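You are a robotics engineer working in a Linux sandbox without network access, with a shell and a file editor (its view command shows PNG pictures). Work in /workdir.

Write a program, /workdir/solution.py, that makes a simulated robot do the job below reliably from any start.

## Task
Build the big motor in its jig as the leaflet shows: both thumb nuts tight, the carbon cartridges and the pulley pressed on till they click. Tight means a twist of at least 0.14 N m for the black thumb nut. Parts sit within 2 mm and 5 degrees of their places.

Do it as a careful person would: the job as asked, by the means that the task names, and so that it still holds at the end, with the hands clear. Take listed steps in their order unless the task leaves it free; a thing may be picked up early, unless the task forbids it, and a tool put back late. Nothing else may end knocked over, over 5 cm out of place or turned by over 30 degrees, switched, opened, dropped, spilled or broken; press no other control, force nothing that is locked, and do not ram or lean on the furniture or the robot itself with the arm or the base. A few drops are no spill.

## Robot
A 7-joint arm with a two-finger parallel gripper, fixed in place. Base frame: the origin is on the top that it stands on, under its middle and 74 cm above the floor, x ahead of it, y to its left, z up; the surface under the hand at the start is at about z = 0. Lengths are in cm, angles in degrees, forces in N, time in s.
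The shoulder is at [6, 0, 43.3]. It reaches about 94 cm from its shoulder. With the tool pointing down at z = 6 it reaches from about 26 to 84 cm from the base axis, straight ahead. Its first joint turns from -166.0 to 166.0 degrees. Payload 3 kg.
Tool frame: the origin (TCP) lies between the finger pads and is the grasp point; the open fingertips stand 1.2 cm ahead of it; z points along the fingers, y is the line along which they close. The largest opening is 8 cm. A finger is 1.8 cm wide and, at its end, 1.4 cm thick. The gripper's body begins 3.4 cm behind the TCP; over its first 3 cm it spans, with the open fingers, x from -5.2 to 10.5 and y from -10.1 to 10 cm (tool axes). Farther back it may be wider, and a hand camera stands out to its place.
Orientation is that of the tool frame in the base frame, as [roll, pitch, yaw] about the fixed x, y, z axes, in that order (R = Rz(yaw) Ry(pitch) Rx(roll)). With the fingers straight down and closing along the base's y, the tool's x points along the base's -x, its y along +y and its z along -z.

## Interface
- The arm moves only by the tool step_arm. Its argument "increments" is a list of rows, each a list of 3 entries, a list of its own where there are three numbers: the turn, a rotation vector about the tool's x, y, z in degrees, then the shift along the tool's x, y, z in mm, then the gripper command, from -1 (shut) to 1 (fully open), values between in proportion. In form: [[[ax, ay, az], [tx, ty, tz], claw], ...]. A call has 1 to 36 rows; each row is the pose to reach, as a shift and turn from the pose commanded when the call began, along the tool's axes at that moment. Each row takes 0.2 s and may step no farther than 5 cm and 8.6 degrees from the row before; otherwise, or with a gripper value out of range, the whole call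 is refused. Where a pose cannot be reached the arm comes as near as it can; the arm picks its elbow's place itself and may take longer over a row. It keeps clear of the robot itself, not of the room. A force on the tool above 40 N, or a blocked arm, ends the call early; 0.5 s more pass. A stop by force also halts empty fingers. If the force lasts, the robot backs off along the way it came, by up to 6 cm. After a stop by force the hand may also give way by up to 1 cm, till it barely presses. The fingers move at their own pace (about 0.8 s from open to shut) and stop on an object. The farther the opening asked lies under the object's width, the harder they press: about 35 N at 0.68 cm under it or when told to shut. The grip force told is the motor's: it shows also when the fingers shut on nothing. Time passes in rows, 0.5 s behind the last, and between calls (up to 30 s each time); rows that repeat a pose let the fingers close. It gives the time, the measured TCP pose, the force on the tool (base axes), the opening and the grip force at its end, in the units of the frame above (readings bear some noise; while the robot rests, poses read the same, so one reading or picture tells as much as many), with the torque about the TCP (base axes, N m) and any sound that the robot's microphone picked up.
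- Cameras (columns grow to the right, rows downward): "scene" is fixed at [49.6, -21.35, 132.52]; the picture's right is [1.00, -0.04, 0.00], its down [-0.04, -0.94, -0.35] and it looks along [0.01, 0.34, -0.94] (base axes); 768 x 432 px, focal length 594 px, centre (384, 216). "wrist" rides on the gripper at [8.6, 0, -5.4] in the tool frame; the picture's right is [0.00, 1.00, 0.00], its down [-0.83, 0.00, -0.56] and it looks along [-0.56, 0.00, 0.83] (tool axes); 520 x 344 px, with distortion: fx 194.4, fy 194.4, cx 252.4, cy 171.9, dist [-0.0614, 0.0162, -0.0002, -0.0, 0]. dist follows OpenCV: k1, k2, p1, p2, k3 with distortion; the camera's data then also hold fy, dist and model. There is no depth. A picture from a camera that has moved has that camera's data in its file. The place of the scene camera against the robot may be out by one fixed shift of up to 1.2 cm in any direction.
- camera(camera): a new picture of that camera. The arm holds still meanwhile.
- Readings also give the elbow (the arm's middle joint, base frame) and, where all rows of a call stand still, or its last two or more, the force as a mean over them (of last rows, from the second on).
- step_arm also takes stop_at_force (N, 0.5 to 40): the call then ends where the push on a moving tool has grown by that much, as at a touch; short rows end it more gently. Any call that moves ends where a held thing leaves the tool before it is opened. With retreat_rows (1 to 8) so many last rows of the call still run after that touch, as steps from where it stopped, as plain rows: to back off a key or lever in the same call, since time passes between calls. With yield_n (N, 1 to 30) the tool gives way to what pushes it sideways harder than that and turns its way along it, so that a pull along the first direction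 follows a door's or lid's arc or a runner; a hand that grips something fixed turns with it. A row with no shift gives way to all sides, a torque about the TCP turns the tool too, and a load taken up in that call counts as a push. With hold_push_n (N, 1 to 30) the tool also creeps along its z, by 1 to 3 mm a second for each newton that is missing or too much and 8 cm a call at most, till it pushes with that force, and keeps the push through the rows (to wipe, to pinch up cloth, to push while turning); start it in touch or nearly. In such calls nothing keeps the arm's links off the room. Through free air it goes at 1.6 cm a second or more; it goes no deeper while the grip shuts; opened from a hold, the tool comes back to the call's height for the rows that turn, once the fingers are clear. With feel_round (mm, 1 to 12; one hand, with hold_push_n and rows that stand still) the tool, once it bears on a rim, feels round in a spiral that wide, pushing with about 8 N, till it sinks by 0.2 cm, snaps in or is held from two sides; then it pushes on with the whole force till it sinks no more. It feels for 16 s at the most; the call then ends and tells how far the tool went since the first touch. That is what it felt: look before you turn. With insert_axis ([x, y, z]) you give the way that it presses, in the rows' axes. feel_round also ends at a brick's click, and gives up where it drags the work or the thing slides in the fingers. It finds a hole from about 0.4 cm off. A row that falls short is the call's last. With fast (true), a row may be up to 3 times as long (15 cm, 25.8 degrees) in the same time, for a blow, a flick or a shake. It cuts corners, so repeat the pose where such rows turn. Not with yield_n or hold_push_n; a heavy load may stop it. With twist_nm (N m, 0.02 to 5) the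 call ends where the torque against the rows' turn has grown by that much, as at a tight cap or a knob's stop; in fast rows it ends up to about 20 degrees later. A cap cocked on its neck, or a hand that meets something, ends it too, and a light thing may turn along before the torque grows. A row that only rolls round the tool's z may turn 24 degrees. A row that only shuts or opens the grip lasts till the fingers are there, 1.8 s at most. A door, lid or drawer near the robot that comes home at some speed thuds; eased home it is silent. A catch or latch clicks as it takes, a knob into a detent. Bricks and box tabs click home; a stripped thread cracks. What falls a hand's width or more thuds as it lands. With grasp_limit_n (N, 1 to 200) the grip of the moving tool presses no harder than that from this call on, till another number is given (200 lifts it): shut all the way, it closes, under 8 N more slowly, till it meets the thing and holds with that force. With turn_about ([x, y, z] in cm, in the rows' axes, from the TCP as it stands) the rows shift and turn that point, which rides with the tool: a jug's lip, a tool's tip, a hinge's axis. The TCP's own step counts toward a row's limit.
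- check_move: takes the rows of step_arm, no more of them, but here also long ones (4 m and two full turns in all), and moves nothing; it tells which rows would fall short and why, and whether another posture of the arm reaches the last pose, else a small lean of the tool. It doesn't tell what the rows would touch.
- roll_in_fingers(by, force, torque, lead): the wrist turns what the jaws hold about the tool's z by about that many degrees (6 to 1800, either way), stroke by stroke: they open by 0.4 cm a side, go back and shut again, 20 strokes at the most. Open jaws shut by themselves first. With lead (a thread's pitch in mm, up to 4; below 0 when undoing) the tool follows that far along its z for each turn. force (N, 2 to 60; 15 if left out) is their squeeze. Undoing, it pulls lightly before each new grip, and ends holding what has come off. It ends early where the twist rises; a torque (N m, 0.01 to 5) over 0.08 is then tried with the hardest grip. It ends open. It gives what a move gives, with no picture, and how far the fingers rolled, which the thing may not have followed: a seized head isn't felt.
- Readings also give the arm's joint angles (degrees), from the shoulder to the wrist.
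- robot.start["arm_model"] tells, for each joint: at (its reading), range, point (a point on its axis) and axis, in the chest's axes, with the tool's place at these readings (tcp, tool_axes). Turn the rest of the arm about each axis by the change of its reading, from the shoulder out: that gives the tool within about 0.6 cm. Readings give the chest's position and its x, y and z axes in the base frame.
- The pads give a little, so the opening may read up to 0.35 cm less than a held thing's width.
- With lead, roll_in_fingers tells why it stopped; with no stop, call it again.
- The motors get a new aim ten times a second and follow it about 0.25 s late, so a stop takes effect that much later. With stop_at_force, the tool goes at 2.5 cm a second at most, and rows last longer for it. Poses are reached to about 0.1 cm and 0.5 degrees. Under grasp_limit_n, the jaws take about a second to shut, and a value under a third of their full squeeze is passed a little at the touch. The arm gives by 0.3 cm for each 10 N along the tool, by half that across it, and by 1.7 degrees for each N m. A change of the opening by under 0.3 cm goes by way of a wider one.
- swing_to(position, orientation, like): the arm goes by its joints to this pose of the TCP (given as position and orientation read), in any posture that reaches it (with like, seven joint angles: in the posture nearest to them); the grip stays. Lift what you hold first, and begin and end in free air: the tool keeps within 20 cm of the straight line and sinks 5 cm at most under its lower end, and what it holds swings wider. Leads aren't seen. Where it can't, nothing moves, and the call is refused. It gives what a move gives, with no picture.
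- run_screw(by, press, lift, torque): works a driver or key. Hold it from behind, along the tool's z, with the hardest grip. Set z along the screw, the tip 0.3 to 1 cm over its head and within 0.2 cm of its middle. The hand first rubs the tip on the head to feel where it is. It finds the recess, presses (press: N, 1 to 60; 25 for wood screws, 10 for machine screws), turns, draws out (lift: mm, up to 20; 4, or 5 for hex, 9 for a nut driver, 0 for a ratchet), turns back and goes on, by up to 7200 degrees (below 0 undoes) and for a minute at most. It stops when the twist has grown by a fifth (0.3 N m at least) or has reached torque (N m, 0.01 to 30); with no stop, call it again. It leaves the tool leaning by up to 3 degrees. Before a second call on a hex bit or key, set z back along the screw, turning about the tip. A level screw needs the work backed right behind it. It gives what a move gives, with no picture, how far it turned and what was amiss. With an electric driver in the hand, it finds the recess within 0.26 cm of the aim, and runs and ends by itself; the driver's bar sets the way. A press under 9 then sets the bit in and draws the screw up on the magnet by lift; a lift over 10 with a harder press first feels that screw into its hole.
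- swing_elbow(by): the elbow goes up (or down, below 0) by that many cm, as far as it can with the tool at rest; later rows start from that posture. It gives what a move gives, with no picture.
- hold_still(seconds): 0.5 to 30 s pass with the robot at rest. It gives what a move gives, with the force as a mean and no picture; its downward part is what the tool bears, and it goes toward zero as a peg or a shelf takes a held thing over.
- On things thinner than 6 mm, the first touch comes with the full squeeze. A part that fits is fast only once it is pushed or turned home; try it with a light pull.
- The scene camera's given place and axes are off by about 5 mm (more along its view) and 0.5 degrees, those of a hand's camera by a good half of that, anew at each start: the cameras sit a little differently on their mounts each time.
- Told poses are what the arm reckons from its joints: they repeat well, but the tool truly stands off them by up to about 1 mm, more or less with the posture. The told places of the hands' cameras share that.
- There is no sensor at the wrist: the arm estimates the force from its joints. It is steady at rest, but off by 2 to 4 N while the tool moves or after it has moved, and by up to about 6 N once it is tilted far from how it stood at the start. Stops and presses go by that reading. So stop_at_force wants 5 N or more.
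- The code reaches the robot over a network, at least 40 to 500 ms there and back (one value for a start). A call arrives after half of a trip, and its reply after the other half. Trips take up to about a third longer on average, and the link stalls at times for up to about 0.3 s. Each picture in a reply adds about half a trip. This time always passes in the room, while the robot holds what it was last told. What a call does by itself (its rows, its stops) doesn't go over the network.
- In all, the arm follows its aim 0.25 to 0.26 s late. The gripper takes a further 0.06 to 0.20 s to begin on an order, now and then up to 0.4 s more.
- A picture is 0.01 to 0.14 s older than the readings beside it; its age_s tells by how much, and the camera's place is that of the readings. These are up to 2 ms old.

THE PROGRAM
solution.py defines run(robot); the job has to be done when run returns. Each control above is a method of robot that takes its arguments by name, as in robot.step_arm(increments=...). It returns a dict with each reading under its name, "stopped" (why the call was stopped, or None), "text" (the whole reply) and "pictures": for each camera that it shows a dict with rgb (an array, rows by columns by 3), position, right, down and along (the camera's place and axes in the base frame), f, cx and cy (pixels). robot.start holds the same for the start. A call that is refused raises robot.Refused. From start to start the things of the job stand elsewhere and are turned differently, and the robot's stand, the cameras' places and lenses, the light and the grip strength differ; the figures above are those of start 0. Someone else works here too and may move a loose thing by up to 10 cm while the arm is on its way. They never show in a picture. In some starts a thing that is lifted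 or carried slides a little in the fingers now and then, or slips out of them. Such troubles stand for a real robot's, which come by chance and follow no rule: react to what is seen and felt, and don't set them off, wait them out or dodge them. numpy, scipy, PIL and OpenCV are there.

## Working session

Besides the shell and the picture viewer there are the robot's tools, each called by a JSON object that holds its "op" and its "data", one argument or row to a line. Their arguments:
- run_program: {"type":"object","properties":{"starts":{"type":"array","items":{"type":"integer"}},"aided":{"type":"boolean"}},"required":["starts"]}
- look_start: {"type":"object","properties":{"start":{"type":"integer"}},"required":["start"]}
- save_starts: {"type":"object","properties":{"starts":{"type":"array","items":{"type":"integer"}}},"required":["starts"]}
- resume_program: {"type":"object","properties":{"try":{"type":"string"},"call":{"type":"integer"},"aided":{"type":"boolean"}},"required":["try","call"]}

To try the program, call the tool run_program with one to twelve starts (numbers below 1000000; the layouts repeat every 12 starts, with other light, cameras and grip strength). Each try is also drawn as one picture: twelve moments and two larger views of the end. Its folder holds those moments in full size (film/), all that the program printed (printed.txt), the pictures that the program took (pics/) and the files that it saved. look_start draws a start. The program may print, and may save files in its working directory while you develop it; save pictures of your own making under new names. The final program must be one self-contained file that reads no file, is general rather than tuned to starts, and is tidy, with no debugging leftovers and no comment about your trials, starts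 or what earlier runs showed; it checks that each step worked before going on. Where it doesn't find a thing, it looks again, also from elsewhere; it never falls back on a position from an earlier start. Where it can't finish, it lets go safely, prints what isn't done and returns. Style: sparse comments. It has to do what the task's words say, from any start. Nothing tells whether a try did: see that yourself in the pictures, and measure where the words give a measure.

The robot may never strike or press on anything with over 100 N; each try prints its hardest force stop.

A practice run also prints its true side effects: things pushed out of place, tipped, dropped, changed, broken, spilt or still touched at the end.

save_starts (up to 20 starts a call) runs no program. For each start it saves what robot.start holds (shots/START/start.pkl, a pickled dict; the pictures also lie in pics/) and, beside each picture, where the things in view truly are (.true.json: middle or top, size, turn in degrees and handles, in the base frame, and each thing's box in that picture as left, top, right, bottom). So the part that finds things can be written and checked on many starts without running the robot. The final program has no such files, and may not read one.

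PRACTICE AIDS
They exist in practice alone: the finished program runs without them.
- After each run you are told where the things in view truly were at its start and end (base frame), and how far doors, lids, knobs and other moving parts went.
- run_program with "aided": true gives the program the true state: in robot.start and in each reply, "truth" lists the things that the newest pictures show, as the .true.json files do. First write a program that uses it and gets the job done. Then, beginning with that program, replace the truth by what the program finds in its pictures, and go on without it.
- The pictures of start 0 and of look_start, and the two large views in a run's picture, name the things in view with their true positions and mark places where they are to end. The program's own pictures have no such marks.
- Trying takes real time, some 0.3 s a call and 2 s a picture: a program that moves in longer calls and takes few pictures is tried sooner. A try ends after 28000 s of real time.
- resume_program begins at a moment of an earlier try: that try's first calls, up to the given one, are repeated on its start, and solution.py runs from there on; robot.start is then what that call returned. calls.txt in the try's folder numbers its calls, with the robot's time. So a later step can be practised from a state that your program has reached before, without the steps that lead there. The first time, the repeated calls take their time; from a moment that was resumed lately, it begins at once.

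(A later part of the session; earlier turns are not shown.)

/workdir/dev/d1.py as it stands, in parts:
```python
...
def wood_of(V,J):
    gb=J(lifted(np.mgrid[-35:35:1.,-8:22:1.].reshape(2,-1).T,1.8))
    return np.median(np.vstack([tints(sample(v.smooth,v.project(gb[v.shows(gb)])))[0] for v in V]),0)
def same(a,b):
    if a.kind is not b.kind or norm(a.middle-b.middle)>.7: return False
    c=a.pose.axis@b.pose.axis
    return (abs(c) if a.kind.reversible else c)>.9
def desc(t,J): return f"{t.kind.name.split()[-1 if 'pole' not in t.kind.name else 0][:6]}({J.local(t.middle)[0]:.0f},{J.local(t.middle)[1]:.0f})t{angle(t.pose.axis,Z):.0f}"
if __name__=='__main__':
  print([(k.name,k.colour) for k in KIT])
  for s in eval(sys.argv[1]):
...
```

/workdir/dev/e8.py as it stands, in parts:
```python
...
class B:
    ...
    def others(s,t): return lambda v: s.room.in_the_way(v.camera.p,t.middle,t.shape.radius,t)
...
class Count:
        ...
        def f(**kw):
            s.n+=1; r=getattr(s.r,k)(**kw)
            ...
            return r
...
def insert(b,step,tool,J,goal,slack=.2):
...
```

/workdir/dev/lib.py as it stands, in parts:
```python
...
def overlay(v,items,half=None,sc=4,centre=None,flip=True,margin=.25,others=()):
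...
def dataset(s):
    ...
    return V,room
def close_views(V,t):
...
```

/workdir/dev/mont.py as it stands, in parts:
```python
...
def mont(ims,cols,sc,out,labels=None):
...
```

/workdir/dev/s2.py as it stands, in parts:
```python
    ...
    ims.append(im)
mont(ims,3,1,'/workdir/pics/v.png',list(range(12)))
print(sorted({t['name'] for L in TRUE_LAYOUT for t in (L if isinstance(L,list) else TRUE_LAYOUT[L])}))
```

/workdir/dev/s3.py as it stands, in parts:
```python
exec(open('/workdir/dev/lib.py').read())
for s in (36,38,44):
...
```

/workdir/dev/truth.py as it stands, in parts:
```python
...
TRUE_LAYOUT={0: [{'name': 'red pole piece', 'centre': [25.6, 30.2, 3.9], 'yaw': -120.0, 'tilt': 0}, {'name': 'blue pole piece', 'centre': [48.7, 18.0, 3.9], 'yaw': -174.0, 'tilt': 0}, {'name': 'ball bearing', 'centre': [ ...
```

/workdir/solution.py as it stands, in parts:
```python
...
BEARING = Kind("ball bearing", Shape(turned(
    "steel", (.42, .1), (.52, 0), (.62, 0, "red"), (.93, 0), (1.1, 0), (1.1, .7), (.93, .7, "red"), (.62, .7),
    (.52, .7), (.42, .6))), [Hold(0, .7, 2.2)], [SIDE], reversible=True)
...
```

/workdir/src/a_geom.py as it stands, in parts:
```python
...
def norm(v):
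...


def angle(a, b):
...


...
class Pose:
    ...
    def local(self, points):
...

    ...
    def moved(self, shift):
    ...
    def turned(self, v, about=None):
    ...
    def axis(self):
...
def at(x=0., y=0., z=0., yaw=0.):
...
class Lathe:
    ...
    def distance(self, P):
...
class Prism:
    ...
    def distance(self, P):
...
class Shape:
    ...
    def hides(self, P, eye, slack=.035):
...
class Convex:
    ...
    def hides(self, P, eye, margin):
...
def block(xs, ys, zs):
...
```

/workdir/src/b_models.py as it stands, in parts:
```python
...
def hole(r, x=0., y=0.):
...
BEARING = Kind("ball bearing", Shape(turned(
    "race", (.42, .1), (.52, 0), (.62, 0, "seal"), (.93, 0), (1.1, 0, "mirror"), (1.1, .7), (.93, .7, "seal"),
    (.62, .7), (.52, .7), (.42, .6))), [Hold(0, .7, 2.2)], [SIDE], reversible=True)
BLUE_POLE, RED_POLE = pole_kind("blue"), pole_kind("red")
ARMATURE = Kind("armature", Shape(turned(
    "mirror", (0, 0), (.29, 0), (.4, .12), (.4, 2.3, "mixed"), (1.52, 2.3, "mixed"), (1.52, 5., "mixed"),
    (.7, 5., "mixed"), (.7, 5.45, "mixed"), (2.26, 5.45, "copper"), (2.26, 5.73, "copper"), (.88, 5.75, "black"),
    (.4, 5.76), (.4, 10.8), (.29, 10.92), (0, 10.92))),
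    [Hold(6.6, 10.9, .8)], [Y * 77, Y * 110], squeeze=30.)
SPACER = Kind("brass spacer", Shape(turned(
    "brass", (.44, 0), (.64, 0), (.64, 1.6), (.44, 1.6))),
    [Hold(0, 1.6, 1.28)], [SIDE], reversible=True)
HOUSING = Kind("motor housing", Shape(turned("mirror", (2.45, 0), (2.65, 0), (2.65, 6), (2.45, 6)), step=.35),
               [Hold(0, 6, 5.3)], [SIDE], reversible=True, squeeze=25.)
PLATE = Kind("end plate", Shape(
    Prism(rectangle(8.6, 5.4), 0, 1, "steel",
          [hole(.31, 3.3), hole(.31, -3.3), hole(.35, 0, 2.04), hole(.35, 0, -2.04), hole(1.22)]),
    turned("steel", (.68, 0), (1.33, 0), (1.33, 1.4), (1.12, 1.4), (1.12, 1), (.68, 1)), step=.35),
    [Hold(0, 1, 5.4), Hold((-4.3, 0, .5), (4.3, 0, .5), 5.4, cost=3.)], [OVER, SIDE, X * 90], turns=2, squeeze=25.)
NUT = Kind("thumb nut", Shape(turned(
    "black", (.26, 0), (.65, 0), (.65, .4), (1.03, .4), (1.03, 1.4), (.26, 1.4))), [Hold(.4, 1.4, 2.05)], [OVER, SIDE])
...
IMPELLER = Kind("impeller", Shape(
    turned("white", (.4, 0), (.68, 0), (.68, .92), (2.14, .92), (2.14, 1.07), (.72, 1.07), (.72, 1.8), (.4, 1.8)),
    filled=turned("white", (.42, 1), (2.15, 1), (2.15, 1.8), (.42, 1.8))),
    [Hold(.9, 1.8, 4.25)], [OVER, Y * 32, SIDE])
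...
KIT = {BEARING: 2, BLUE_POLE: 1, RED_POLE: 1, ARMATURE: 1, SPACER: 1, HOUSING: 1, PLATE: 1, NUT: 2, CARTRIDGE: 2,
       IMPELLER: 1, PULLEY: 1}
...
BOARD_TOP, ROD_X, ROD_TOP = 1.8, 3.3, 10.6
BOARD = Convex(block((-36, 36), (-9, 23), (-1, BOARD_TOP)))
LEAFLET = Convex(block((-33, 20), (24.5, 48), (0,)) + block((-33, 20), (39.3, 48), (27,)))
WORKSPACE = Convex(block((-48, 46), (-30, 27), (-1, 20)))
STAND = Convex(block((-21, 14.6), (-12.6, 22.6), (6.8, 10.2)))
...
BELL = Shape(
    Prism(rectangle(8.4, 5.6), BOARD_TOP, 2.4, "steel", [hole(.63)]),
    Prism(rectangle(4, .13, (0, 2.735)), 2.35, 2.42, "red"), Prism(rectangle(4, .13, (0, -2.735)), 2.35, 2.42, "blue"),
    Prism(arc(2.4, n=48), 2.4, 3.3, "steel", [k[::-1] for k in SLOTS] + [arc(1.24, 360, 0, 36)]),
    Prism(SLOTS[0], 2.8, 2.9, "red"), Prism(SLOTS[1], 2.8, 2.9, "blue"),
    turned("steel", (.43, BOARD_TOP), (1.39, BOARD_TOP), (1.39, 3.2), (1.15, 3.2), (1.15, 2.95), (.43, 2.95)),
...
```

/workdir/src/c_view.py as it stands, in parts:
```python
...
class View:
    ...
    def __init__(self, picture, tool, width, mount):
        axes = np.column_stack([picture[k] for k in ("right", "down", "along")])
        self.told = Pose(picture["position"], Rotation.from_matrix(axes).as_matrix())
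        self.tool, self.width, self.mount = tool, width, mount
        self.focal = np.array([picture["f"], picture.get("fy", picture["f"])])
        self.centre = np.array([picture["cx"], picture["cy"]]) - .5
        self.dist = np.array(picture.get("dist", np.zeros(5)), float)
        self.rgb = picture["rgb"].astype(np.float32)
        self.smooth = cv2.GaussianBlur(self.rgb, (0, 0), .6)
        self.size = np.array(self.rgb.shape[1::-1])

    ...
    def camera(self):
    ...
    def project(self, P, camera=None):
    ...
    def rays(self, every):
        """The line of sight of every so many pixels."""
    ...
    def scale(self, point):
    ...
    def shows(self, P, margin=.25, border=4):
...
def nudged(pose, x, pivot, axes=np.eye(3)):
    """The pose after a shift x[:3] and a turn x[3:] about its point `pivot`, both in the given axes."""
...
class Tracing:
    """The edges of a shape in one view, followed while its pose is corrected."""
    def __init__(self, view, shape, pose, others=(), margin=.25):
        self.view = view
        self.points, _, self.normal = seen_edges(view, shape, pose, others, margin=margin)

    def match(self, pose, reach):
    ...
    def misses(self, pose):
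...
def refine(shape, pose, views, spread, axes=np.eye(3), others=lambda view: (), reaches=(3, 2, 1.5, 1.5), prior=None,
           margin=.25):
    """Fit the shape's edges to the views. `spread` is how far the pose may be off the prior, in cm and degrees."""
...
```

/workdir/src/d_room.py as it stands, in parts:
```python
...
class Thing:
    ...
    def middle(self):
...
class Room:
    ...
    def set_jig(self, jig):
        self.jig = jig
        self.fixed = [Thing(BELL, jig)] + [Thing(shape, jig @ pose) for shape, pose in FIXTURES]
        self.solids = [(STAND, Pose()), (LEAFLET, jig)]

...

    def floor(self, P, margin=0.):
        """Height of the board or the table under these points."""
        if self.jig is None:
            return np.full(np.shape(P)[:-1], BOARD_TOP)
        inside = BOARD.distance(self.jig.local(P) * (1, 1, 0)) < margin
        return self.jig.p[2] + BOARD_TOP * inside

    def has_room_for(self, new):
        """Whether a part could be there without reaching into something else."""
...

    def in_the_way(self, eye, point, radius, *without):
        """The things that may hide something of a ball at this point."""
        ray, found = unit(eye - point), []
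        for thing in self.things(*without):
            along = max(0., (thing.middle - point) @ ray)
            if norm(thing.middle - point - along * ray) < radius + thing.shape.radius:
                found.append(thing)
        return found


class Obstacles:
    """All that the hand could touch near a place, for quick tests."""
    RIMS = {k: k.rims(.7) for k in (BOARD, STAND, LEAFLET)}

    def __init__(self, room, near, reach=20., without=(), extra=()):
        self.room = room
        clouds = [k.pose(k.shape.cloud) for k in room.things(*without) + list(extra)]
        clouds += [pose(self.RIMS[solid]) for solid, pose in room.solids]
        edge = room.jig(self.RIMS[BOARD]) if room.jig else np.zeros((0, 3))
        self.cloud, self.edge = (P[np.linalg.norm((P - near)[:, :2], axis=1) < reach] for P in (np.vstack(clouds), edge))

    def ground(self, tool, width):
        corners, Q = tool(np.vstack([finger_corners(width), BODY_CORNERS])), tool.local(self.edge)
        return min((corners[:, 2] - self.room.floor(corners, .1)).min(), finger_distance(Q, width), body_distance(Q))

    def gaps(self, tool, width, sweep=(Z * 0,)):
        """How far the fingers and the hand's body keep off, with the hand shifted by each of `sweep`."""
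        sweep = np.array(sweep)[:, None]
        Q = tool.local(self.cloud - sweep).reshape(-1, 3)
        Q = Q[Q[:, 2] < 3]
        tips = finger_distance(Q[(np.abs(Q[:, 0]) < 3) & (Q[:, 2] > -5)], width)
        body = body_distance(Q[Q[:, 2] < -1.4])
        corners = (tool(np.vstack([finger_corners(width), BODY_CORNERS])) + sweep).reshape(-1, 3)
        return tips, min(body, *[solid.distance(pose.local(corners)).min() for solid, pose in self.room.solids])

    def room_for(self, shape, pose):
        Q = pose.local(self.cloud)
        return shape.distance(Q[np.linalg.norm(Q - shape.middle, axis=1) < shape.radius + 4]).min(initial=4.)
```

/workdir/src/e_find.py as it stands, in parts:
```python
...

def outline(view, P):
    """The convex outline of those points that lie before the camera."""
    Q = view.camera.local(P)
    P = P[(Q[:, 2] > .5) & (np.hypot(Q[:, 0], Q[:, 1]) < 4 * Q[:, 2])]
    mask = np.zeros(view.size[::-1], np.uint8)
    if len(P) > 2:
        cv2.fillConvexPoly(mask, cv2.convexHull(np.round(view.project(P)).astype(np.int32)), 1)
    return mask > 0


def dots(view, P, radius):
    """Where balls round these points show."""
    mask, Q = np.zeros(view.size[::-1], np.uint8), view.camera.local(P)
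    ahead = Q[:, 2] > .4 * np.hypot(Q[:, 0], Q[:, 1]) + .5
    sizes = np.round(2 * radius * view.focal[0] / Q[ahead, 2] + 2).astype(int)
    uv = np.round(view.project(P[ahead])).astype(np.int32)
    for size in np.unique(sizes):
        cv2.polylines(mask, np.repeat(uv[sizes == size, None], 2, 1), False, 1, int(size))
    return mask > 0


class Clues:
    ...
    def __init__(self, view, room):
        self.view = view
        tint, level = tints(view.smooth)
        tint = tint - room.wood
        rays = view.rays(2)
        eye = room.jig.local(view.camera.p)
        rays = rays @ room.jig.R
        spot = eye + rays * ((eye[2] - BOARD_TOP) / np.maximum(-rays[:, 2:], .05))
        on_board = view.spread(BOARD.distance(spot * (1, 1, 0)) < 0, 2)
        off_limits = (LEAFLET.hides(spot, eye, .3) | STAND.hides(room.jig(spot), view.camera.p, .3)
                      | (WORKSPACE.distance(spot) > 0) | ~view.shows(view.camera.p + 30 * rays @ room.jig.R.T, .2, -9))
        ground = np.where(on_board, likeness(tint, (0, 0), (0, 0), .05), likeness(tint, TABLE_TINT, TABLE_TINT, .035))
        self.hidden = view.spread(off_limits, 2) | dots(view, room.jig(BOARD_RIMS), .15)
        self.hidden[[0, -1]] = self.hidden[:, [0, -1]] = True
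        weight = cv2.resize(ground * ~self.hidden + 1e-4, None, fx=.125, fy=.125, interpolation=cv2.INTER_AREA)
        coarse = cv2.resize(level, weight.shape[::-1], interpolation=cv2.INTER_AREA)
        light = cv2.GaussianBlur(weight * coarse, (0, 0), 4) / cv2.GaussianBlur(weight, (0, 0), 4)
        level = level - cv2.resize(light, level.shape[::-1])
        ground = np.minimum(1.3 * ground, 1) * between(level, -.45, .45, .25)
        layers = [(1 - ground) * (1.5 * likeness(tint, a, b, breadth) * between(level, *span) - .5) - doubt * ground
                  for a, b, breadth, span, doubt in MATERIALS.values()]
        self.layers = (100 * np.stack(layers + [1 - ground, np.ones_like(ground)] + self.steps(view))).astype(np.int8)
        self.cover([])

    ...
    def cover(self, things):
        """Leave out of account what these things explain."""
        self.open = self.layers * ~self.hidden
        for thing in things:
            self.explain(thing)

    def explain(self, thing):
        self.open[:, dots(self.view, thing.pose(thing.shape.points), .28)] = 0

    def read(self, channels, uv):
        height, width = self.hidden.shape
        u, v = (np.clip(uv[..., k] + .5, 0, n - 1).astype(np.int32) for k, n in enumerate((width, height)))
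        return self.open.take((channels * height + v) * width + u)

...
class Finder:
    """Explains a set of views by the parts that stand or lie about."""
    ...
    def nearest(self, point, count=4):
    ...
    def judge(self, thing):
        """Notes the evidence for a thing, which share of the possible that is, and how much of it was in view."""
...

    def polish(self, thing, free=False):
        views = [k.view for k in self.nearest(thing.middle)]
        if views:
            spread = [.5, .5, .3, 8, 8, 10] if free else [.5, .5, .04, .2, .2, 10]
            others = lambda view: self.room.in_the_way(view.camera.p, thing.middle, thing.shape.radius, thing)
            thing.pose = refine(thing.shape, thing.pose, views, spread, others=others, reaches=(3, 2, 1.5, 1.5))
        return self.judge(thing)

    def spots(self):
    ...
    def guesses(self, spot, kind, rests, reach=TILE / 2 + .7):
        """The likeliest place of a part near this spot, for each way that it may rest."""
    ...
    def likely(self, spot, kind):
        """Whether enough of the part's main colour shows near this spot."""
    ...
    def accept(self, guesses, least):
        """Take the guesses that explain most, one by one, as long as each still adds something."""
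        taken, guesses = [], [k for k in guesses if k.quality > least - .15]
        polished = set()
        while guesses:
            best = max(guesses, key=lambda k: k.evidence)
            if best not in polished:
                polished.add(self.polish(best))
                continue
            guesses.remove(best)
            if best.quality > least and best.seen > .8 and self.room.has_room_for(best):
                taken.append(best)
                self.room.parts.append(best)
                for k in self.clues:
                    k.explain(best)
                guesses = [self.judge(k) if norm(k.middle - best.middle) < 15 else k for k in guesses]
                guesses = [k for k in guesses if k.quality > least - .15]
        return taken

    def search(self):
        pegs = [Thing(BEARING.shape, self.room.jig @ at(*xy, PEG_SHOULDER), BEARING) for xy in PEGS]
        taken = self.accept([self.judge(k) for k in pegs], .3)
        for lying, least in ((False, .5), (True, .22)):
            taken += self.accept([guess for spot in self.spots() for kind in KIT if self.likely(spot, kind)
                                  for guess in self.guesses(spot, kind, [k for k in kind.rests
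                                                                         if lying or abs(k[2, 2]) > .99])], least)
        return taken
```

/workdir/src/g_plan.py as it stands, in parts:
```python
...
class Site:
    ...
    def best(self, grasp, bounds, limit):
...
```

```bash
cd /workdir; python3 - <<'E'
import re
def sub(f,a,b):
    s=open(f).read(); assert a in s,(f,a); open(f,'w').write(s.replace(a,b,1))
sub('src/c_view.py','''        self.rgb = picture["rgb"].astype(np.float32)
        self.smooth = cv2.GaussianBlur(self.rgb, (0, 0), .6)''','''        self.rgb = picture["rgb"]
        self.smooth = cv2.GaussianBlur(self.rgb.astype(np.float32), (0, 0), .6)''')
sub('src/b_models.py','''WORKSPACE = Convex(block((-48, 46), (-30, 27), (-1, 20)))''','''RAGS = [Convex(block((42, 64), (-10, 30), (0, 2)) + block((45, 64), (-8, 30), (5,))),
        Convex(block((20, 44), (26, 48), (0, 2)) + block((20, 44), (29, 48), (5,)))]
WORKSPACE = Convex(block((-48, 44), (-30, 28), (-1, 20)))
LABEL = Convex(block((-35.8, -25), (20.5, 23), (0, BOARD_TOP)))''')
sub('src/d_room.py','''self.solids = [(STAND, Pose()), (LEAFLET, jig)]''','''self.solids = [(STAND, Pose())] + [(k, jig) for k in (LEAFLET, *RAGS)]''')
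sub('src/d_room.py','''for k in (BOARD, STAND, LEAFLET)}''','''for k in (BOARD, STAND, LEAFLET, *RAGS)}''')
sub('src/d_room.py','''    def floor(self''','''    def loose(self, kind=None):
        return [k for k in self.parts if not k.fitted and k is not self.held and kind in (None, k.kind)]

    def lacks(self, kind):
        return sum(k.kind is kind for k in self.parts) < KIT[kind]

    def floor(self''')
sub('src/b_models.py','''(1.1, 0, "mirror")''','''(1.1, 0)''')
s=open('src/e_find.py').read()
a=s.index('def outline('); b=s.index('def dots('); s=s[:a]+s[b:]
s=s.replace('''        off_limits = (LEAFLET.hides(spot, eye, .3) | STAND.hides(room.jig(spot), view.camera.p, .3)
                      | (WORKSPACE.distance(spot) > 0) | ~view.shows(view.camera.p + 30 * rays @ room.jig.R.T, .2, -9))
''','''        off_limits = (WORKSPACE.distance(spot) > 0) | (LABEL.distance(spot) < .01)
        off_limits |= ~view.shows(view.camera.p + 30 * rays @ room.jig.R.T, .2, -9)
        for solid, pose in room.solids:
            off_limits |= solid.hides(pose.local(room.jig(low)), pose.local(view.camera.p), .3)
''')
s=s.replace('''        spot = eye + rays * ((eye[2] - BOARD_TOP) / np.maximum(-rays[:, 2:], .05))
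''','''        spot, low = (eye + rays * ((eye[2] - z) / np.maximum(-rays[:, 2:], .05)) for z in (BOARD_TOP, 0))
''')
s=s.replace('''        self.open = self.layers * ~self.hidden
        for thing in things:
            self.explain(thing)

    def explain(self, thing):
        self.open[:, dots(self.view, thing.pose(thing.shape.points), .28)] = 0
''','''        self.open = ~self.hidden
        for thing in things:
            self.explain(thing)

    def explain(self, thing):
        if thing.pose not in self.outlines:
            self.outlines[thing.pose] = np.flatnonzero(dots(self.view, thing.pose(thing.shape.points), .28))
        self.open.flat[self.outlines[thing.pose]] = False
''')
s=s.replace('''        self.view = view
        tint, level''','''        self.view, self.outlines = view, {}
        tint, level''')
s=s.replace('''        return self.open.take((channels * height + v) * width + u)''','''        index = v * width + u
        return self.layers.take(index + channels * (height * width)) * self.open.take(index)''')
s=s.replace('''best.seen > .8 and self.room.has_room_for(best):''','''best.seen > .8 and self.room.lacks(best.kind) and self.room.has_room_for(best):''')
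s=s.replace('''guesses = [k for k in guesses if k.quality > least - .15]
        return''','''guesses = [k for k in guesses if k.quality > least - .15 and self.room.lacks(k.kind)]
        return''')
s=s.replace('''for kind in KIT if self.likely(spot, kind)''','''for kind in KIT
                                  if self.room.lacks(kind) and self.likely(spot, kind)''')
open('src/e_find.py','w').write(s)
E
sed -i "s/  print(\[(k.name,k.colour) for k in KIT\])//" dev/d1.py; (python3 dev/d1.py "range(36,42)" > /tmp/a.txt 2>&1 &  OMP_NUM_THREADS=1 python3 dev/d1.py "range(42,48)" >/tmp/b.txt 2>&1; wait); cat /tmp/a.txt /tmp/b.txt
```

```text
36 4+39s spots 74 ok 12 low ['housin(-24,15)t0 q0.32'] MISS ['nut(22,-10)t90', 'nut(11,20)t0'] FALSE ['nut(22,-10)t180 q0.62 e5.7', 'nut(11,20)t180 q0.72 e4.0']
37 5+23s spots 71 ok 11 low [] MISS ['impell(11,-12)t0', 'nut(34,4)t0', 'blue(-36,2)t0'] FALSE ['impell(11,-12)t180 q0.86 e20.1', 'nut(34,4)t180 q0.65 e6.0', 'blue(-35,2)t0 q0.27 e1.1']
38 2+21s spots 58 ok 14 low ['housin(-21,-4)t0 q0.33', 'nut(-9,-12)t0 q0.41'] MISS [] FALSE []
39 7+21s spots 70 ok 12 low [] MISS ['nut(21,-2)t0', 'nut(34,-7)t0'] FALSE ['nut(21,-1)t180 q0.58 e5.6', 'nut(34,-7)t180 q0.70 e4.9']
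40 2+15s spots 59 ok 14 low [] MISS [] FALSE []
41 2+13s spots 46 ok 11 low [] MISS ['impell(36,-5)t0', 'nut(6,14)t0', 'nut(5,9)t0'] FALSE ['impell(38,-5)t180 q0.58 e10.5', 'nut(5,9)t180 q0.75 e8.3', 'nut(6,15)t180 q0.75 e8.1']
42 3+39s spots 74 ok 10 low [] MISS ['housin(6,-14)t90', 'plate(-11,10)t0', 'nut(1,8)t0', 'nut(31,-11)t0'] FALSE ['plate(-11,10)t180 q0.75 e37.5', 'nut(1,9)t180 q0.69 e7.6', 'housin(6,-14)t90 q0.59 e21.4', 'nut(30,-11)t90 q0.47 e3.0']
43 3+15s spots 51 ok 13 low ['housin(-4,14)t0 q0.37'] MISS ['nut(23,-0)t0'] FALSE ['nut(23,-0)t180 q0.67 e6.2']
44 3+28s spots 90 ok 11 low [] MISS ['red(-15,-9)t90', 'nut(30,-9)t0', 'nut(9,22)t0'] FALSE ['nut(30,-9)t180 q0.71 e2.7', 'nut(9,22)t180 q0.64 e2.0', 'red(-16,-9)t90 q0.29 e4.6']
45 4+23s spots 80 ok 12 low ['housin(-1,12)t0 q0.43'] MISS ['plate(27,5)t8', 'nut(24,-14)t0'] FALSE ['plate(27,5)t180 q0.67 e34.6', 'nut(25,-14)t180 q0.54 e5.7']
46 3+23s spots 91 ok 13 low ['housin(3,18)t0 q0.23'] MISS ['nut(15,-8)t0'] FALSE ['nut(15,-8)t180 q0.57 e4.5']
47 2+25s spots 74 ok 11 low ['housin(-24,7)t0 q0.26'] MISS ['armatu(-18,-15)t77', 'impell(36,3)t0', 'nut(8,-1)t0'] FALSE ['impell(36,3)t180 q0.82 e12.6', 'nut(8,-1)t180 q0.64 e6.4', 'armatu(-18,-15)t77 q0.52 e18.2']
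```

```bash
cd /workdir; cat > dev/s4.py <<'E'
exec(open('/workdir/dev/lib.py').read())
ims=[]
for s,k in ((36,NUT),(40,NUT),(41,NUT),(44,NUT),(41,IMPELLER),(44,RED_POLE),(47,ARMATURE),(37,BLUE_POLE),(46,HOUSING),(42,HOUSING)):
    V,room=dataset(s)
    for t in room.parts:
        if t.kind is k:
            for v in close_views(V,t)[:2]:
                h=int(t.shape.radius*v.scale(t.middle)*1.5+4)
                im=overlay(v,[(BELL,at(0,0,-900))],half=h,sc=90/h,centre=v.project(t.middle)); cv2.putText(im,f'{s} t{angle(t.pose.axis,Z):.0f}',(3,14),0,.5,(255,255,0),1); ims.append(im)
mont(ims,8,1,'/workdir/pics/v.png')
E
python3 dev/s4.py
```

```text
(no output)
```

View /workdir/pics/v.png

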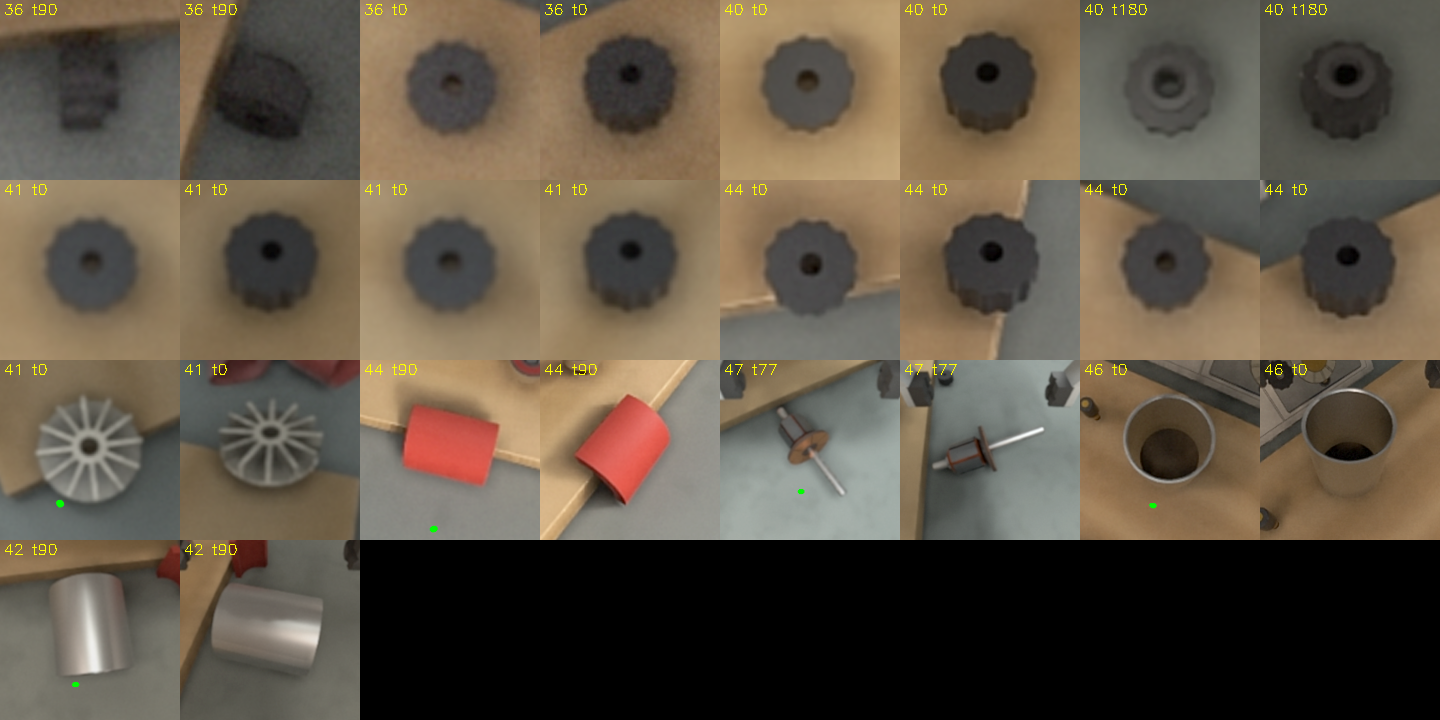

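```bash
cd /workdir; cat >> src/c_view.py <<'E'


def agreement(shape, pose, views, others=lambda view: (), margin=.25):
    """The share of the shape's edges that the views show just where they should be."""
    hits = []
    for view in views:
        tracing = Tracing(view, shape, pose, others(view), margin)
        tracing.match(pose, 1.5)
        hits.append(np.minimum(2.5 * tracing.clearness, 1) * np.exp(-.5 * (tracing.misses(pose) / .55) ** 2))
    hits = np.concatenate(hits)
    return float(hits.sum() / (len(hits) + 5))
E
cat > dev/d2.py <<'E'
exec(open('/workdir/dev/d1.py').read().split("if __name__")[0])
for s in eval(sys.argv[1]):
    V,room=dataset(s); J=room.jig; room.wood=wood_of([v for v in V if v.tag=='over'],J); out=[]
    for t in list(room.parts):
        if t.kind.name not in sys.argv[2].split(',') and angle(t.pose.axis,Z)<3: continue
        W=close_views(V,t)[:2]
        if len(W)<2: continue
        room.parts.remove(t); F=Finder(room,W); G=F.guesses(t.middle*(1,1,0),t.kind,t.kind.rests,1.)
        G=[F.polish(g) for g in G]; oth=lambda v:room.in_the_way(v.camera.p,t.middle,t.shape.radius)
        A=[agreement(g.shape,g.pose,W,oth) for g in G]
        out.append(f"{t.kind.name.split()[-1][:4]}{angle(t.pose.axis,Z):.0f}: "+' '.join(f"{'*'*same(g,t)}{angle(g.pose.axis,Z):.0f}[{g.quality*100:.0f},{a*100:.0f}]" for g,a in zip(G,A) if a>.6*max(A)))
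        room.parts.append(t)
    print(s,' | '.join(out),flush=True)
E
export OMP_NUM_THREADS=1; K="thumb nut,impeller,end plate,pulley"; (python3 dev/d2.py "range(36,42)" "$K" > /tmp/a.txt 2>&1 &  python3 dev/d2.py "range(42,48)" "$K" >/tmp/b.txt 2>&1; wait); cat /tmp/a.txt /tmp/b.txt
```

```text
Traceback (most recent call last):
  File "/workdir/dev/d2.py", line 11, in <module>
    out.append(f"{t.kind.name.split()[-1][:4]}{angle(t.pose.axis,Z):.0f}: "+' '.join(f"{'*'*same(g,t)}{angle(g.pose.axis,Z):.0f}[{g.quality*100:.0f},{a*100:.0f}]" for g,a in zip(G,A) if a>.6*max(A)))
                                                                            ~~~~~~~~^^^^^^^^^^^^^^^^^^^^^^^^^^^^^^^^^^^^^^^^^^^^^^^^^^^^^^^^^^^^^^^^^^^^^^^^^^^^^^^^^^^^^^^^^^^^^^^^^^^^^^^^^^^^^^^^^^
  File "/workdir/dev/d2.py", line 11, in <genexpr>
    out.append(f"{t.kind.name.split()[-1][:4]}{angle(t.pose.axis,Z):.0f}: "+' '.join(f"{'*'*same(g,t)}{angle(g.pose.axis,Z):.0f}[{g.quality*100:.0f},{a*100:.0f}]" for g,a in zip(G,A) if a>.6*max(A)))
                                                                                        ~~~^~~~~~~~~~
TypeError: can't multiply sequence by non-int of type 'numpy.bool'
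Traceback (most recent call last):
  File "/workdir/dev/d2.py", line 11, in <module>
    out.append(f"{t.kind.name.split()[-1][:4]}{angle(t.pose.axis,Z):.0f}: "+' '.join(f"{'*'*same(g,t)}{angle(g.pose.axis,Z):.0f}[{g.quality*100:.0f},{a*100:.0f}]" for g,a in zip(G,A) if a>.6*max(A)))
                                                                            ~~~~~~~~^^^^^^^^^^^^^^^^^^^^^^^^^^^^^^^^^^^^^^^^^^^^^^^^^^^^^^^^^^^^^^^^^^^^^^^^^^^^^^^^^^^^^^^^^^^^^^^^^^^^^^^^^^^^^^^^^^
  File "/workdir/dev/d2.py", line 11, in <genexpr>
    out.append(f"{t.kind.name.split()[-1][:4]}{angle(t.pose.axis,Z):.0f}: "+' '.join(f"{'*'*same(g,t)}{angle(g.pose.axis,Z):.0f}[{g.quality*100:.0f},{a*100:.0f}]" for g,a in zip(G,A) if a>.6*max(A)))
                                                                                        ~~~^~~~~~~~~~
TypeError: can't multiply sequence by non-int of type 'numpy.bool'
```

```bash
cd /workdir; sed -i "s/'\*'\*same(g,t)/'*'*bool(same(g,t))/" dev/d2.py; cat > dev/par.sh <<'E'
#!/bin/bash
export OMP_NUM_THREADS=1; f=$1; shift; cd /workdir
python3 $f "range(36,42)" "$@" > /tmp/a.txt 2>&1 & python3 $f "range(42,48)" "$@" >/tmp/b.txt 2>&1; wait; cat /tmp/a.txt /tmp/b.txt | cut -c1-600
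E
chmod +x dev/par.sh; dev/par.sh dev/d2.py "thumb nut,impeller,end plate,pulley"
```

```text
36 plat0: *0[80,71] | impe0: *0[83,71] 180[85,60] | nut90: 0[58,40] 90[68,61] | nut0: *0[83,63] | pull0: *0[75,61] 180[70,55]
37 piec90: *90[80,79] | plat0: *0[83,72] | impe0: *0[83,70] 180[82,50] | nut0: *0[84,57] | nut0: *0[56,53] | pull0: *0[85,70] 180[78,59]
38 plat0: *0[84,70] 180[85,60] | impe0: *0[83,74] 180[82,57] | nut0: *0[68,51] 90[50,36] | nut0: *0[73,62] 90[27,44] 90[59,37] | pull0: *0[88,75] 180[82,65]
39 plat0: *0[78,59] 180[75,41] | impe0: *0[78,64] 180[75,50] | nut0: *0[84,64] 90[57,40] | nut0: *0[84,64] | pull0: *0[90,74] 180[84,63]
40 plat0: *0[76,73] 180[78,55] | impe0: *0[77,73] 180[80,59] | nut0: *0[87,55] 90[62,34] | nut180: 0[61,50] *180[60,52] 90[46,41] | pull0: *0[83,72] 180[77,62]
41 plat0: *0[84,72] 180[84,57] | impe0: *0[84,66] 180[85,52] 32[78,43] | nut0: *0[86,57] 90[62,36] | nut0: *0[89,55] 90[58,34] | pull0: *0[91,67] 180[85,57]
42 piec90: *90[80,35] *90[81,56] 90[50,34] | hous90: 90[51,60] | plat0: *0[83,69] 180[82,42] | impe0: *0[83,67] 180[82,57] | nut0: *0[78,56] | nut0: *0[54,60] | pull0: *0[83,72] 180[77,61]
43 plat0: *0[75,74] | impe0: *0[85,77] 180[84,61] | nut0: *0[75,53] 90[59,35] | nut0: *0[83,54] 90[63,33] | pull0: *0[88,74] 180[81,65]
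44 piec90: 90[35,26] 90[62,31] 90[39,29] 90[46,20] *90[51,29] 90[33,21] | plat0: *0[82,73] 180[83,54] | impe0: *0[84,70] 180[84,60] | nut0: *0[83,56] 90[63,36] | nut0: *0[83,60] | pull0: *0[84,69] 180[78,61]
45 plat8: *0[71,41] 180[74,48] | impe0: *0[68,71] 180[69,57] | nut0: *0[59,54] 90[14,40] 90[43,34] | nut0: *0[77,58] | pull0: *0[92,73] 180[86,63]
46 plat0: *0[56,76] | impe0: *0[84,70] 180[82,58] | nut0: *0[79,57] | nut0: *0[27,48] 90[17,29] | pull0: *0[78,69] 180[72,59]
47 arma77: 77[61,38] | plat0: *0[85,63] 180[85,40] | impe0: *0[87,68] 180[84,44] 32[76,41] | nut0: *0[76,61] | nut0: *0[57,49] 90[38,31] | pull0: *0[84,66] 180[78,56]
```

```bash
cd /workdir; python3 - <<'E'
def sub(f,a,b):
    s=open(f).read(); assert a in s,(f,a); open(f,'w').write(s.replace(a,b,1))
s=open('src/c_view.py').read(); s=s[:s.index('def agreement')]+'''def agreement(shape, pose, views, others=lambda view: (), margin=.25):
    """For each edge point of the shape, how well the views show it just where it should be."""
    hits = []
    for view in views:
        tracing = Tracing(view, shape, pose, others(view), margin)
        tracing.match(pose, 1.5)
        hits.append(np.minimum(2.5 * tracing.clearness, 1) * np.exp(-.5 * (tracing.misses(pose) / .6) ** 2))
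    return np.concatenate(hits)
'''
open('src/c_view.py','w').write(s)
sub('src/e_find.py','''    def polish(self, thing, free=False):
        views = [k.view for k in self.nearest(thing.middle)]
        if views:
            spread = [.5, .5, .3, 8, 8, 10] if free else [.5, .5, .04, .2, .2, 10]
            others = lambda view: self.room.in_the_way(view.camera.p, thing.middle, thing.shape.radius, thing)
            thing.pose = refine(thing.shape, thing.pose, views, spread, others=others, reaches=(3, 2, 1.5, 1.5))
        return self.judge(thing)
''','''    def polish(self, thing, spread=(.5, .5, .04, .2, .2, 10), reaches=(3, 2, 1.5, 1.5)):
        views, others = [k.view for k in self.nearest(thing.middle)], self.room.before(thing)
        thing.hits = np.zeros(0)
        if views:
            thing.pose = refine(thing.shape, thing.pose, views, spread, others=others, reaches=reaches)
            thing.hits = agreement(thing.shape, thing.pose, views, others)
        return self.judge(thing)

    def wander(self, thing):
        """Let a guess leave its level rest for whatever pose the views like better."""
        dice, best = np.random.default_rng(0), thing
        for size in np.geomspace(1, .15, 400):
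            x = dice.normal(size=6) * size * np.repeat([.5, 20], 3) * (dice.random(6) < .6)
            other = self.judge(Thing(thing.shape, nudged(best.pose, x, thing.shape.middle), thing.kind))
            best = max(best, other, key=lambda k: k.evidence)
        return best

    def study(self, thing):
        """Settle from close views how a part rests. It must not be among the room's things meanwhile."""
        kind, copy = thing.kind, lambda pose: Thing(thing.shape, pose, thing.kind)
        poses = [k.pose for k in self.guesses(thing.middle * (1, 1, 0), kind, kind.rests, 1.)]
        poses += [k.turned(Z * 180, k(kind.shape.middle)) for k in poses if abs(k.axis[2]) < .9 and not kind.reversible]
        level = [self.polish(copy(k)) for k in poses + [thing.pose]]
        count, most = (max(1e-3, *k) for k in ([len(k.hits) for k in level], [k.evidence for k in level]))

        def merit(k):
            return np.sum(k.hits - .35) / count + .3 * k.evidence / most + .03 * (k.pose.axis[2] > .9)

        level.sort(key=merit, reverse=True)
        loose = [copy(k.pose) for k in level[:2]]
        if level[0].hits.sum() < .45 * len(level[0].hits):
            loose += [self.wander(self.judge(copy(k.pose))) for k in level[:3]]
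        loose = [self.polish(k, (.5, .5, .4, 10, 10, 10), (5, 4, 3, 2, 1.5, 1.5)) for k in loose]
        self.dbg = [(k, merit(k)) for k in level + loose]
        leaning = [k for k in loose if self.room.supports(k) and merit(k) > merit(level[0]) + .07]
        return max(leaning, key=merit, default=level[0])
''')
sub('src/d_room.py','''    def in_the_way(self''','''    def supports(self, thing):
        """Whether the part's lowest point is about on the ground."""
        P = thing.pose(thing.shape.hull)
        return -.3 < (P[:, 2] - self.floor(P, -.3)).min() and (P[:, 2] - self.floor(P, 1.)).min() < 1.3

    def before(self, thing):
        return lambda view: self.in_the_way(view.camera.p, thing.middle, thing.shape.radius, thing)

    def in_the_way(self''')
E
cat > dev/d2.py <<'E'
exec(open('/workdir/dev/d1.py').read().split("if __name__")[0])
for s in eval(sys.argv[1]):
    V,room=dataset(s); J=room.jig; room.wood=wood_of([v for v in V if v.tag=='over'],J); out=[]; t0=time.time()
    for t in list(room.parts):
        W=close_views(V,t)[:2]
        if len(W)<2 or t.kind is BEARING: continue
        room.parts.remove(t); F=Finder(room,W); g0=max(F.guesses(t.middle*(1,1,0),t.kind,t.kind.rests,1.),key=lambda k:k.evidence); g=F.study(g0)
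        odd=angle(t.pose.axis,Z)>3
        rival=max([m for k,m in F.dbg if not same(k,g)],default=-1); me=[m for k,m in F.dbg if k is g][0]
        if odd or not same(g,t) or me-rival<.05 or g.hits.mean()<.45 or angle(g.pose.axis,Z)>2 and not t.kind.reversible:
            out.append(f"{desc(t,J)}->{'*'*bool(same(g,t))}t{angle(g.pose.axis,Z):.0f} d{norm(g.middle-t.middle):.2f} q{g.quality:.2f} h{g.hits.mean():.2f} m{me-rival:.2f}")
            if odd or not same(g,t):
                for i,v in enumerate(W):
                    h=int(t.shape.radius*v.scale(t.middle)*1.3+4); cv2.imwrite(f'/tmp/o_{s}_{t.kind.name[:3]}{i}.png',overlay(v,[(g.shape,g.pose)],half=h,sc=110/h)[...,::-1])
        room.parts.append(t)
    print(s,f'{time.time()-t0:.0f}s',' | '.join(out),flush=True)
E
cat > dev/om.py <<'E'
import glob,cv2,sys; sys.path.insert(0,'/workdir/dev'); from mont import mont
F=sorted(glob.glob('/tmp/o_*.png')); mont([cv2.imread(f)[...,::-1] for f in F],int(sys.argv[1]),1,'/workdir/pics/v.png',[f[7:-4] for f in F])
E
rm -f /tmp/o_*; dev/par.sh dev/d2.py; python3 dev/om.py 6
```

```text
36 5s nut(22,-10)t90->t90 d0.06 q0.68 h0.66 m0.13
37 4s red(1,-14)t90->*t90 d0.07 q0.79 h0.84 m0.40
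38 4s 
39 6s spacer(-28,-10)t0->*t0 d0.06 q0.54 h0.42 m0.18
40 4s impell(4,-11)t0->*t0 d0.12 q0.77 h0.75 m0.04 | nut(27,-13)t180->*t177 d0.20 q0.60 h0.64 m0.21
41 5s 
42 5s blue(-29,-14)t90->*t91 d0.13 q0.82 h0.82 m0.63 | housin(6,-14)t90->t90 d0.07 q0.51 h0.63 m0.62
43 5s 
44 7s red(-15,-9)t90->*t90 d0.45 q0.71 h0.59 m0.41 | spacer(-26,-0)t0->*t7 d0.35 q0.06 h0.22 m178.40
45 4s plate(27,5)t8->t172 d0.45 q0.80 h0.79 m0.32
46 4s 
47 5s armatu(-18,-15)t77->t77 d0.22 q0.61 h0.49 m0.41
```

View /workdir/pics/v.png

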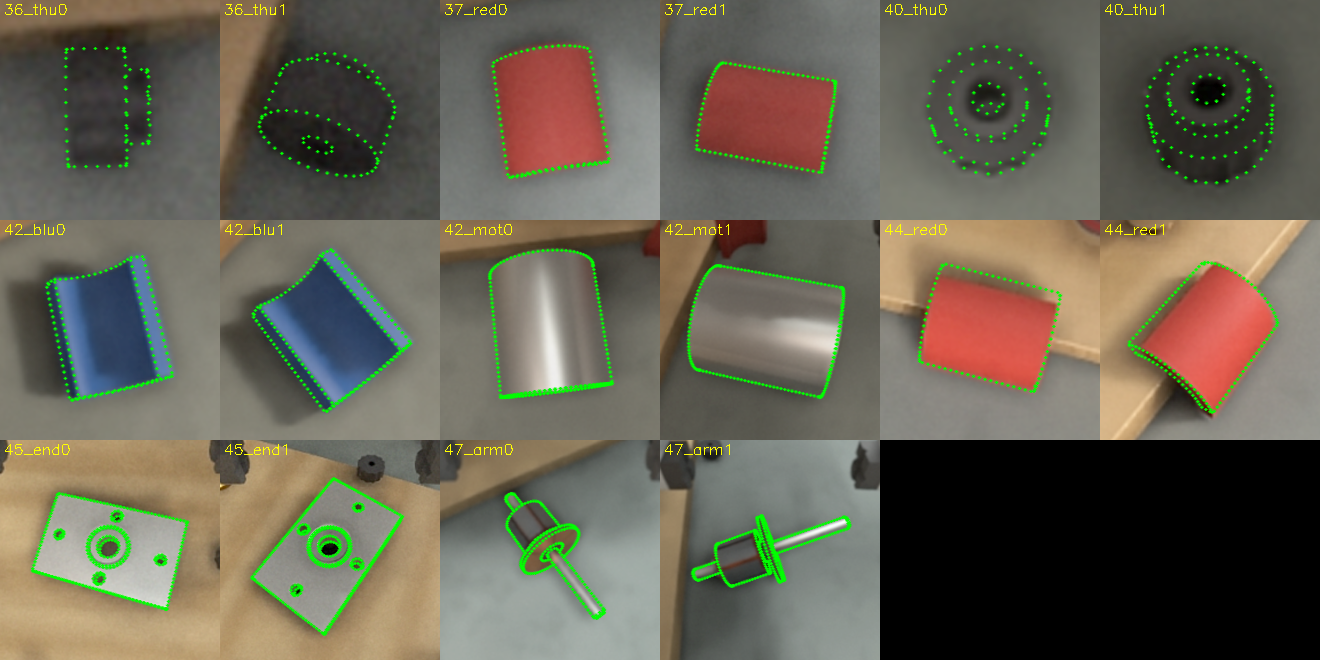

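```bash
cd /workdir; python3 - <<'E'
def sub(f,a,b):
    s=open(f).read(); assert a in s,(f,a); open(f,'w').write(s.replace(a,b,1))
sub('src/b_models.py','hole(1.22)]),\n    turned("steel", (.68, 0), (1.33, 0), (1.33, 1.4), (1.12, 1.4), (1.12, 1), (.68, 1))','hole(.68)]),\n    turned("steel", (1.12, 1), (1.33, 1), (1.33, 1.4), (1.12, 1.4))')
sub('src/e_find.py','''        if level[0].hits.sum() < .45 * len(level[0].hits):''','''        if level[0].hits.sum() < .5 * len(level[0].hits) or level[0].quality < .5:''')
E
cat > dev/d3.py <<'E'
exec(open('/workdir/dev/d1.py').read().split("if __name__")[0])
ims=[]
for s,kind in ((44,RED_POLE),(45,PLATE),(44,SPACER)):
    V,room=dataset(s); J=room.jig; room.wood=wood_of([v for v in V if v.tag=='over'],J)
    t=[k for k in room.parts if k.kind is kind][0]; W=close_views(V,t)[:2]
    room.parts.remove(t); F=Finder(room,W); g0=max(F.guesses(t.middle*(1,1,0),t.kind,t.kind.rests,1.),key=lambda k:k.evidence); g=F.study(g0)
    print(s,[f"t{angle(k.pose.axis,Z):.0f} z{k.middle[2]:.2f} q{k.quality:.2f} h{k.hits.mean():.2f} m{m:.2f} {room.supports(k)*1}" for k,m in F.dbg])
    for v in W:
        h=int(t.shape.radius*v.scale(t.middle)*(1.3 if kind is not SPACER else 5)+4); ims.append(overlay(v,[(g.shape,g.pose)],half=h,sc=110/h))
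mont(ims,6,1,'/workdir/pics/v.png')
E
python3 dev/d3.py
```

```text
44 ['t90 z2.38 q0.62 h0.34 m0.29 1', 't90 z2.38 q0.62 h0.34 m0.29 1', 't90 z2.38 q0.50 h0.29 m0.24 1', 't90 z1.61 q0.52 h0.32 m0.11 1', 't90 z0.58 q0.33 h0.21 m0.08 0', 't90 z0.58 q0.20 h0.23 m0.03 0', 't90 z3.42 q0.27 h0.21 m-0.03 1', 't0 z2.07 q0.15 h0.19 m-0.08 1', 't0 z3.87 q0.06 h0.15 m-0.15 1', 't90 z1.77 q0.70 h0.57 m0.49 1', 't90 z1.78 q0.70 h0.56 m0.48 1', 't98 z1.93 q0.69 h0.53 m0.45 0', 't90 z1.75 q0.71 h0.59 m0.49 1', 't95 z1.88 q0.54 h0.42 m0.39 0']
45 ['t0 z2.52 q0.72 h0.46 m0.44 1', 't0 z2.50 q0.71 h0.44 m0.42 1', 't180 z2.47 q0.75 h0.46 m0.37 1', 't90 z4.47 q0.24 h0.24 m-0.03 1', 't90 z4.47 q0.25 h0.25 m-0.03 1', 't90 z6.05 q0.01 h0.22 m-0.12 1', 't90 z6.06 q-0.17 h0.15 m-0.17 1', 't8 z2.99 q0.80 h0.78 m0.81 1', 't8 z2.99 q0.80 h0.78 m0.81 1', 't8 z3.00 q0.80 h0.78 m0.81 1', 't8 z3.00 q0.80 h0.78 m0.81 1', 't172 z2.63 q0.80 h0.85 m0.66 1']
44 ['t0 z2.57 q-0.01 h0.22 m-20.03 1', 't0 z2.57 q-0.01 h0.22 m-20.03 1', 't90 z2.41 q-0.05 h0.17 m-75.41 1', 't2 z2.50 q-0.03 h0.24 m-54.53 1', 't2 z2.50 q-0.03 h0.24 m-54.53 1', 't7 z2.91 q0.06 h0.22 m102.99 1', 't7 z2.91 q0.06 h0.22 m102.99 1', 't92 z2.39 q-0.14 h0.16 m-242.93 1']
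```

View /workdir/pics/v.png

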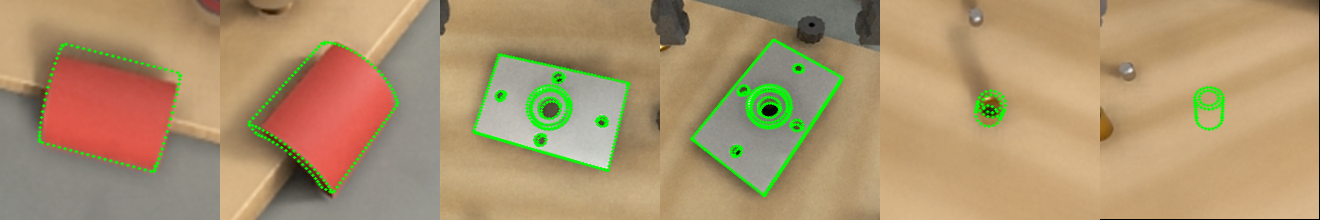

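```bash
cd /workdir; cat > dev/d3.py <<'E'
exec(open('/workdir/dev/d1.py').read().split("if __name__")[0])
ims=[]
for s,kind in ((44,RED_POLE),):
    V,room=dataset(s); J=room.jig; room.wood=wood_of([v for v in V if v.tag=='over'],J)
    t=[k for k in room.parts if k.kind is kind][0]; W=close_views(V,t)[:2]
    print([u for u in TRUE_LAYOUT[8] if 'red' in u['name']],J.local(t.middle))
    room.parts.remove(t); F=Finder(room,W); g0=max(F.guesses(t.middle*(1,1,0),t.kind,t.kind.rests,1.),key=lambda k:k.evidence); g=F.study(g0)
    R=[]
    for a in range(-40,41,10):
        k=Thing(g.shape,g.pose.turned(g.pose.axis*a,g.middle).moved(t.middle-g.middle),kind); F.polish(k,(.5, .5, .4, 10, 10, 10),(2,2,1.5,1.5,1.5)); R.append(k)
        print(a,np.round(J.local(k.middle),2),f'{angle(k.pose.R[:,1],Z):.0f} q{k.quality:.2f} e{k.evidence:.1f} h{k.hits.mean():.2f}')
    for k in (g,max(R,key=lambda k:k.hits.mean())):
      for v in W:
        h=int(t.shape.radius*v.scale(t.middle)*1.2+4); ims.append(overlay(v,[(k.shape,k.pose)],half=h,sc=160/h))
mont(ims,4,1,'/workdir/pics/v.png')
E
python3 dev/d3.py
```

```text
[{'name': 'red pole piece', 'centre': [29.5, -6.9, 1.5], 'yaw': -134.0, 'tilt': 90}] [-15.3156315   -9.40698846   1.5       ]
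-40 [-15.3   -9.39   1.49] 21 q0.33 e4.7 h0.31
-30 [-15.29  -9.33   1.43] 15 q0.38 e5.7 h0.34
-20 [-15.31  -9.3    1.51] 1 q0.55 e9.4 h0.37
-10 [-15.29  -9.46   1.66] 22 q0.63 e10.9 h0.52
0 [-15.31  -9.39   1.52] 40 q0.85 e12.8 h0.91
10 [-15.31  -9.39   1.52] 40 q0.85 e12.8 h0.91
20 [-15.31  -9.39   1.52] 40 q0.86 e13.0 h0.91
30 [-15.31  -9.39   1.52] 40 q0.86 e13.0 h0.91
40 [-15.3   -9.35   1.55] 48 q0.85 e12.8 h0.60
```

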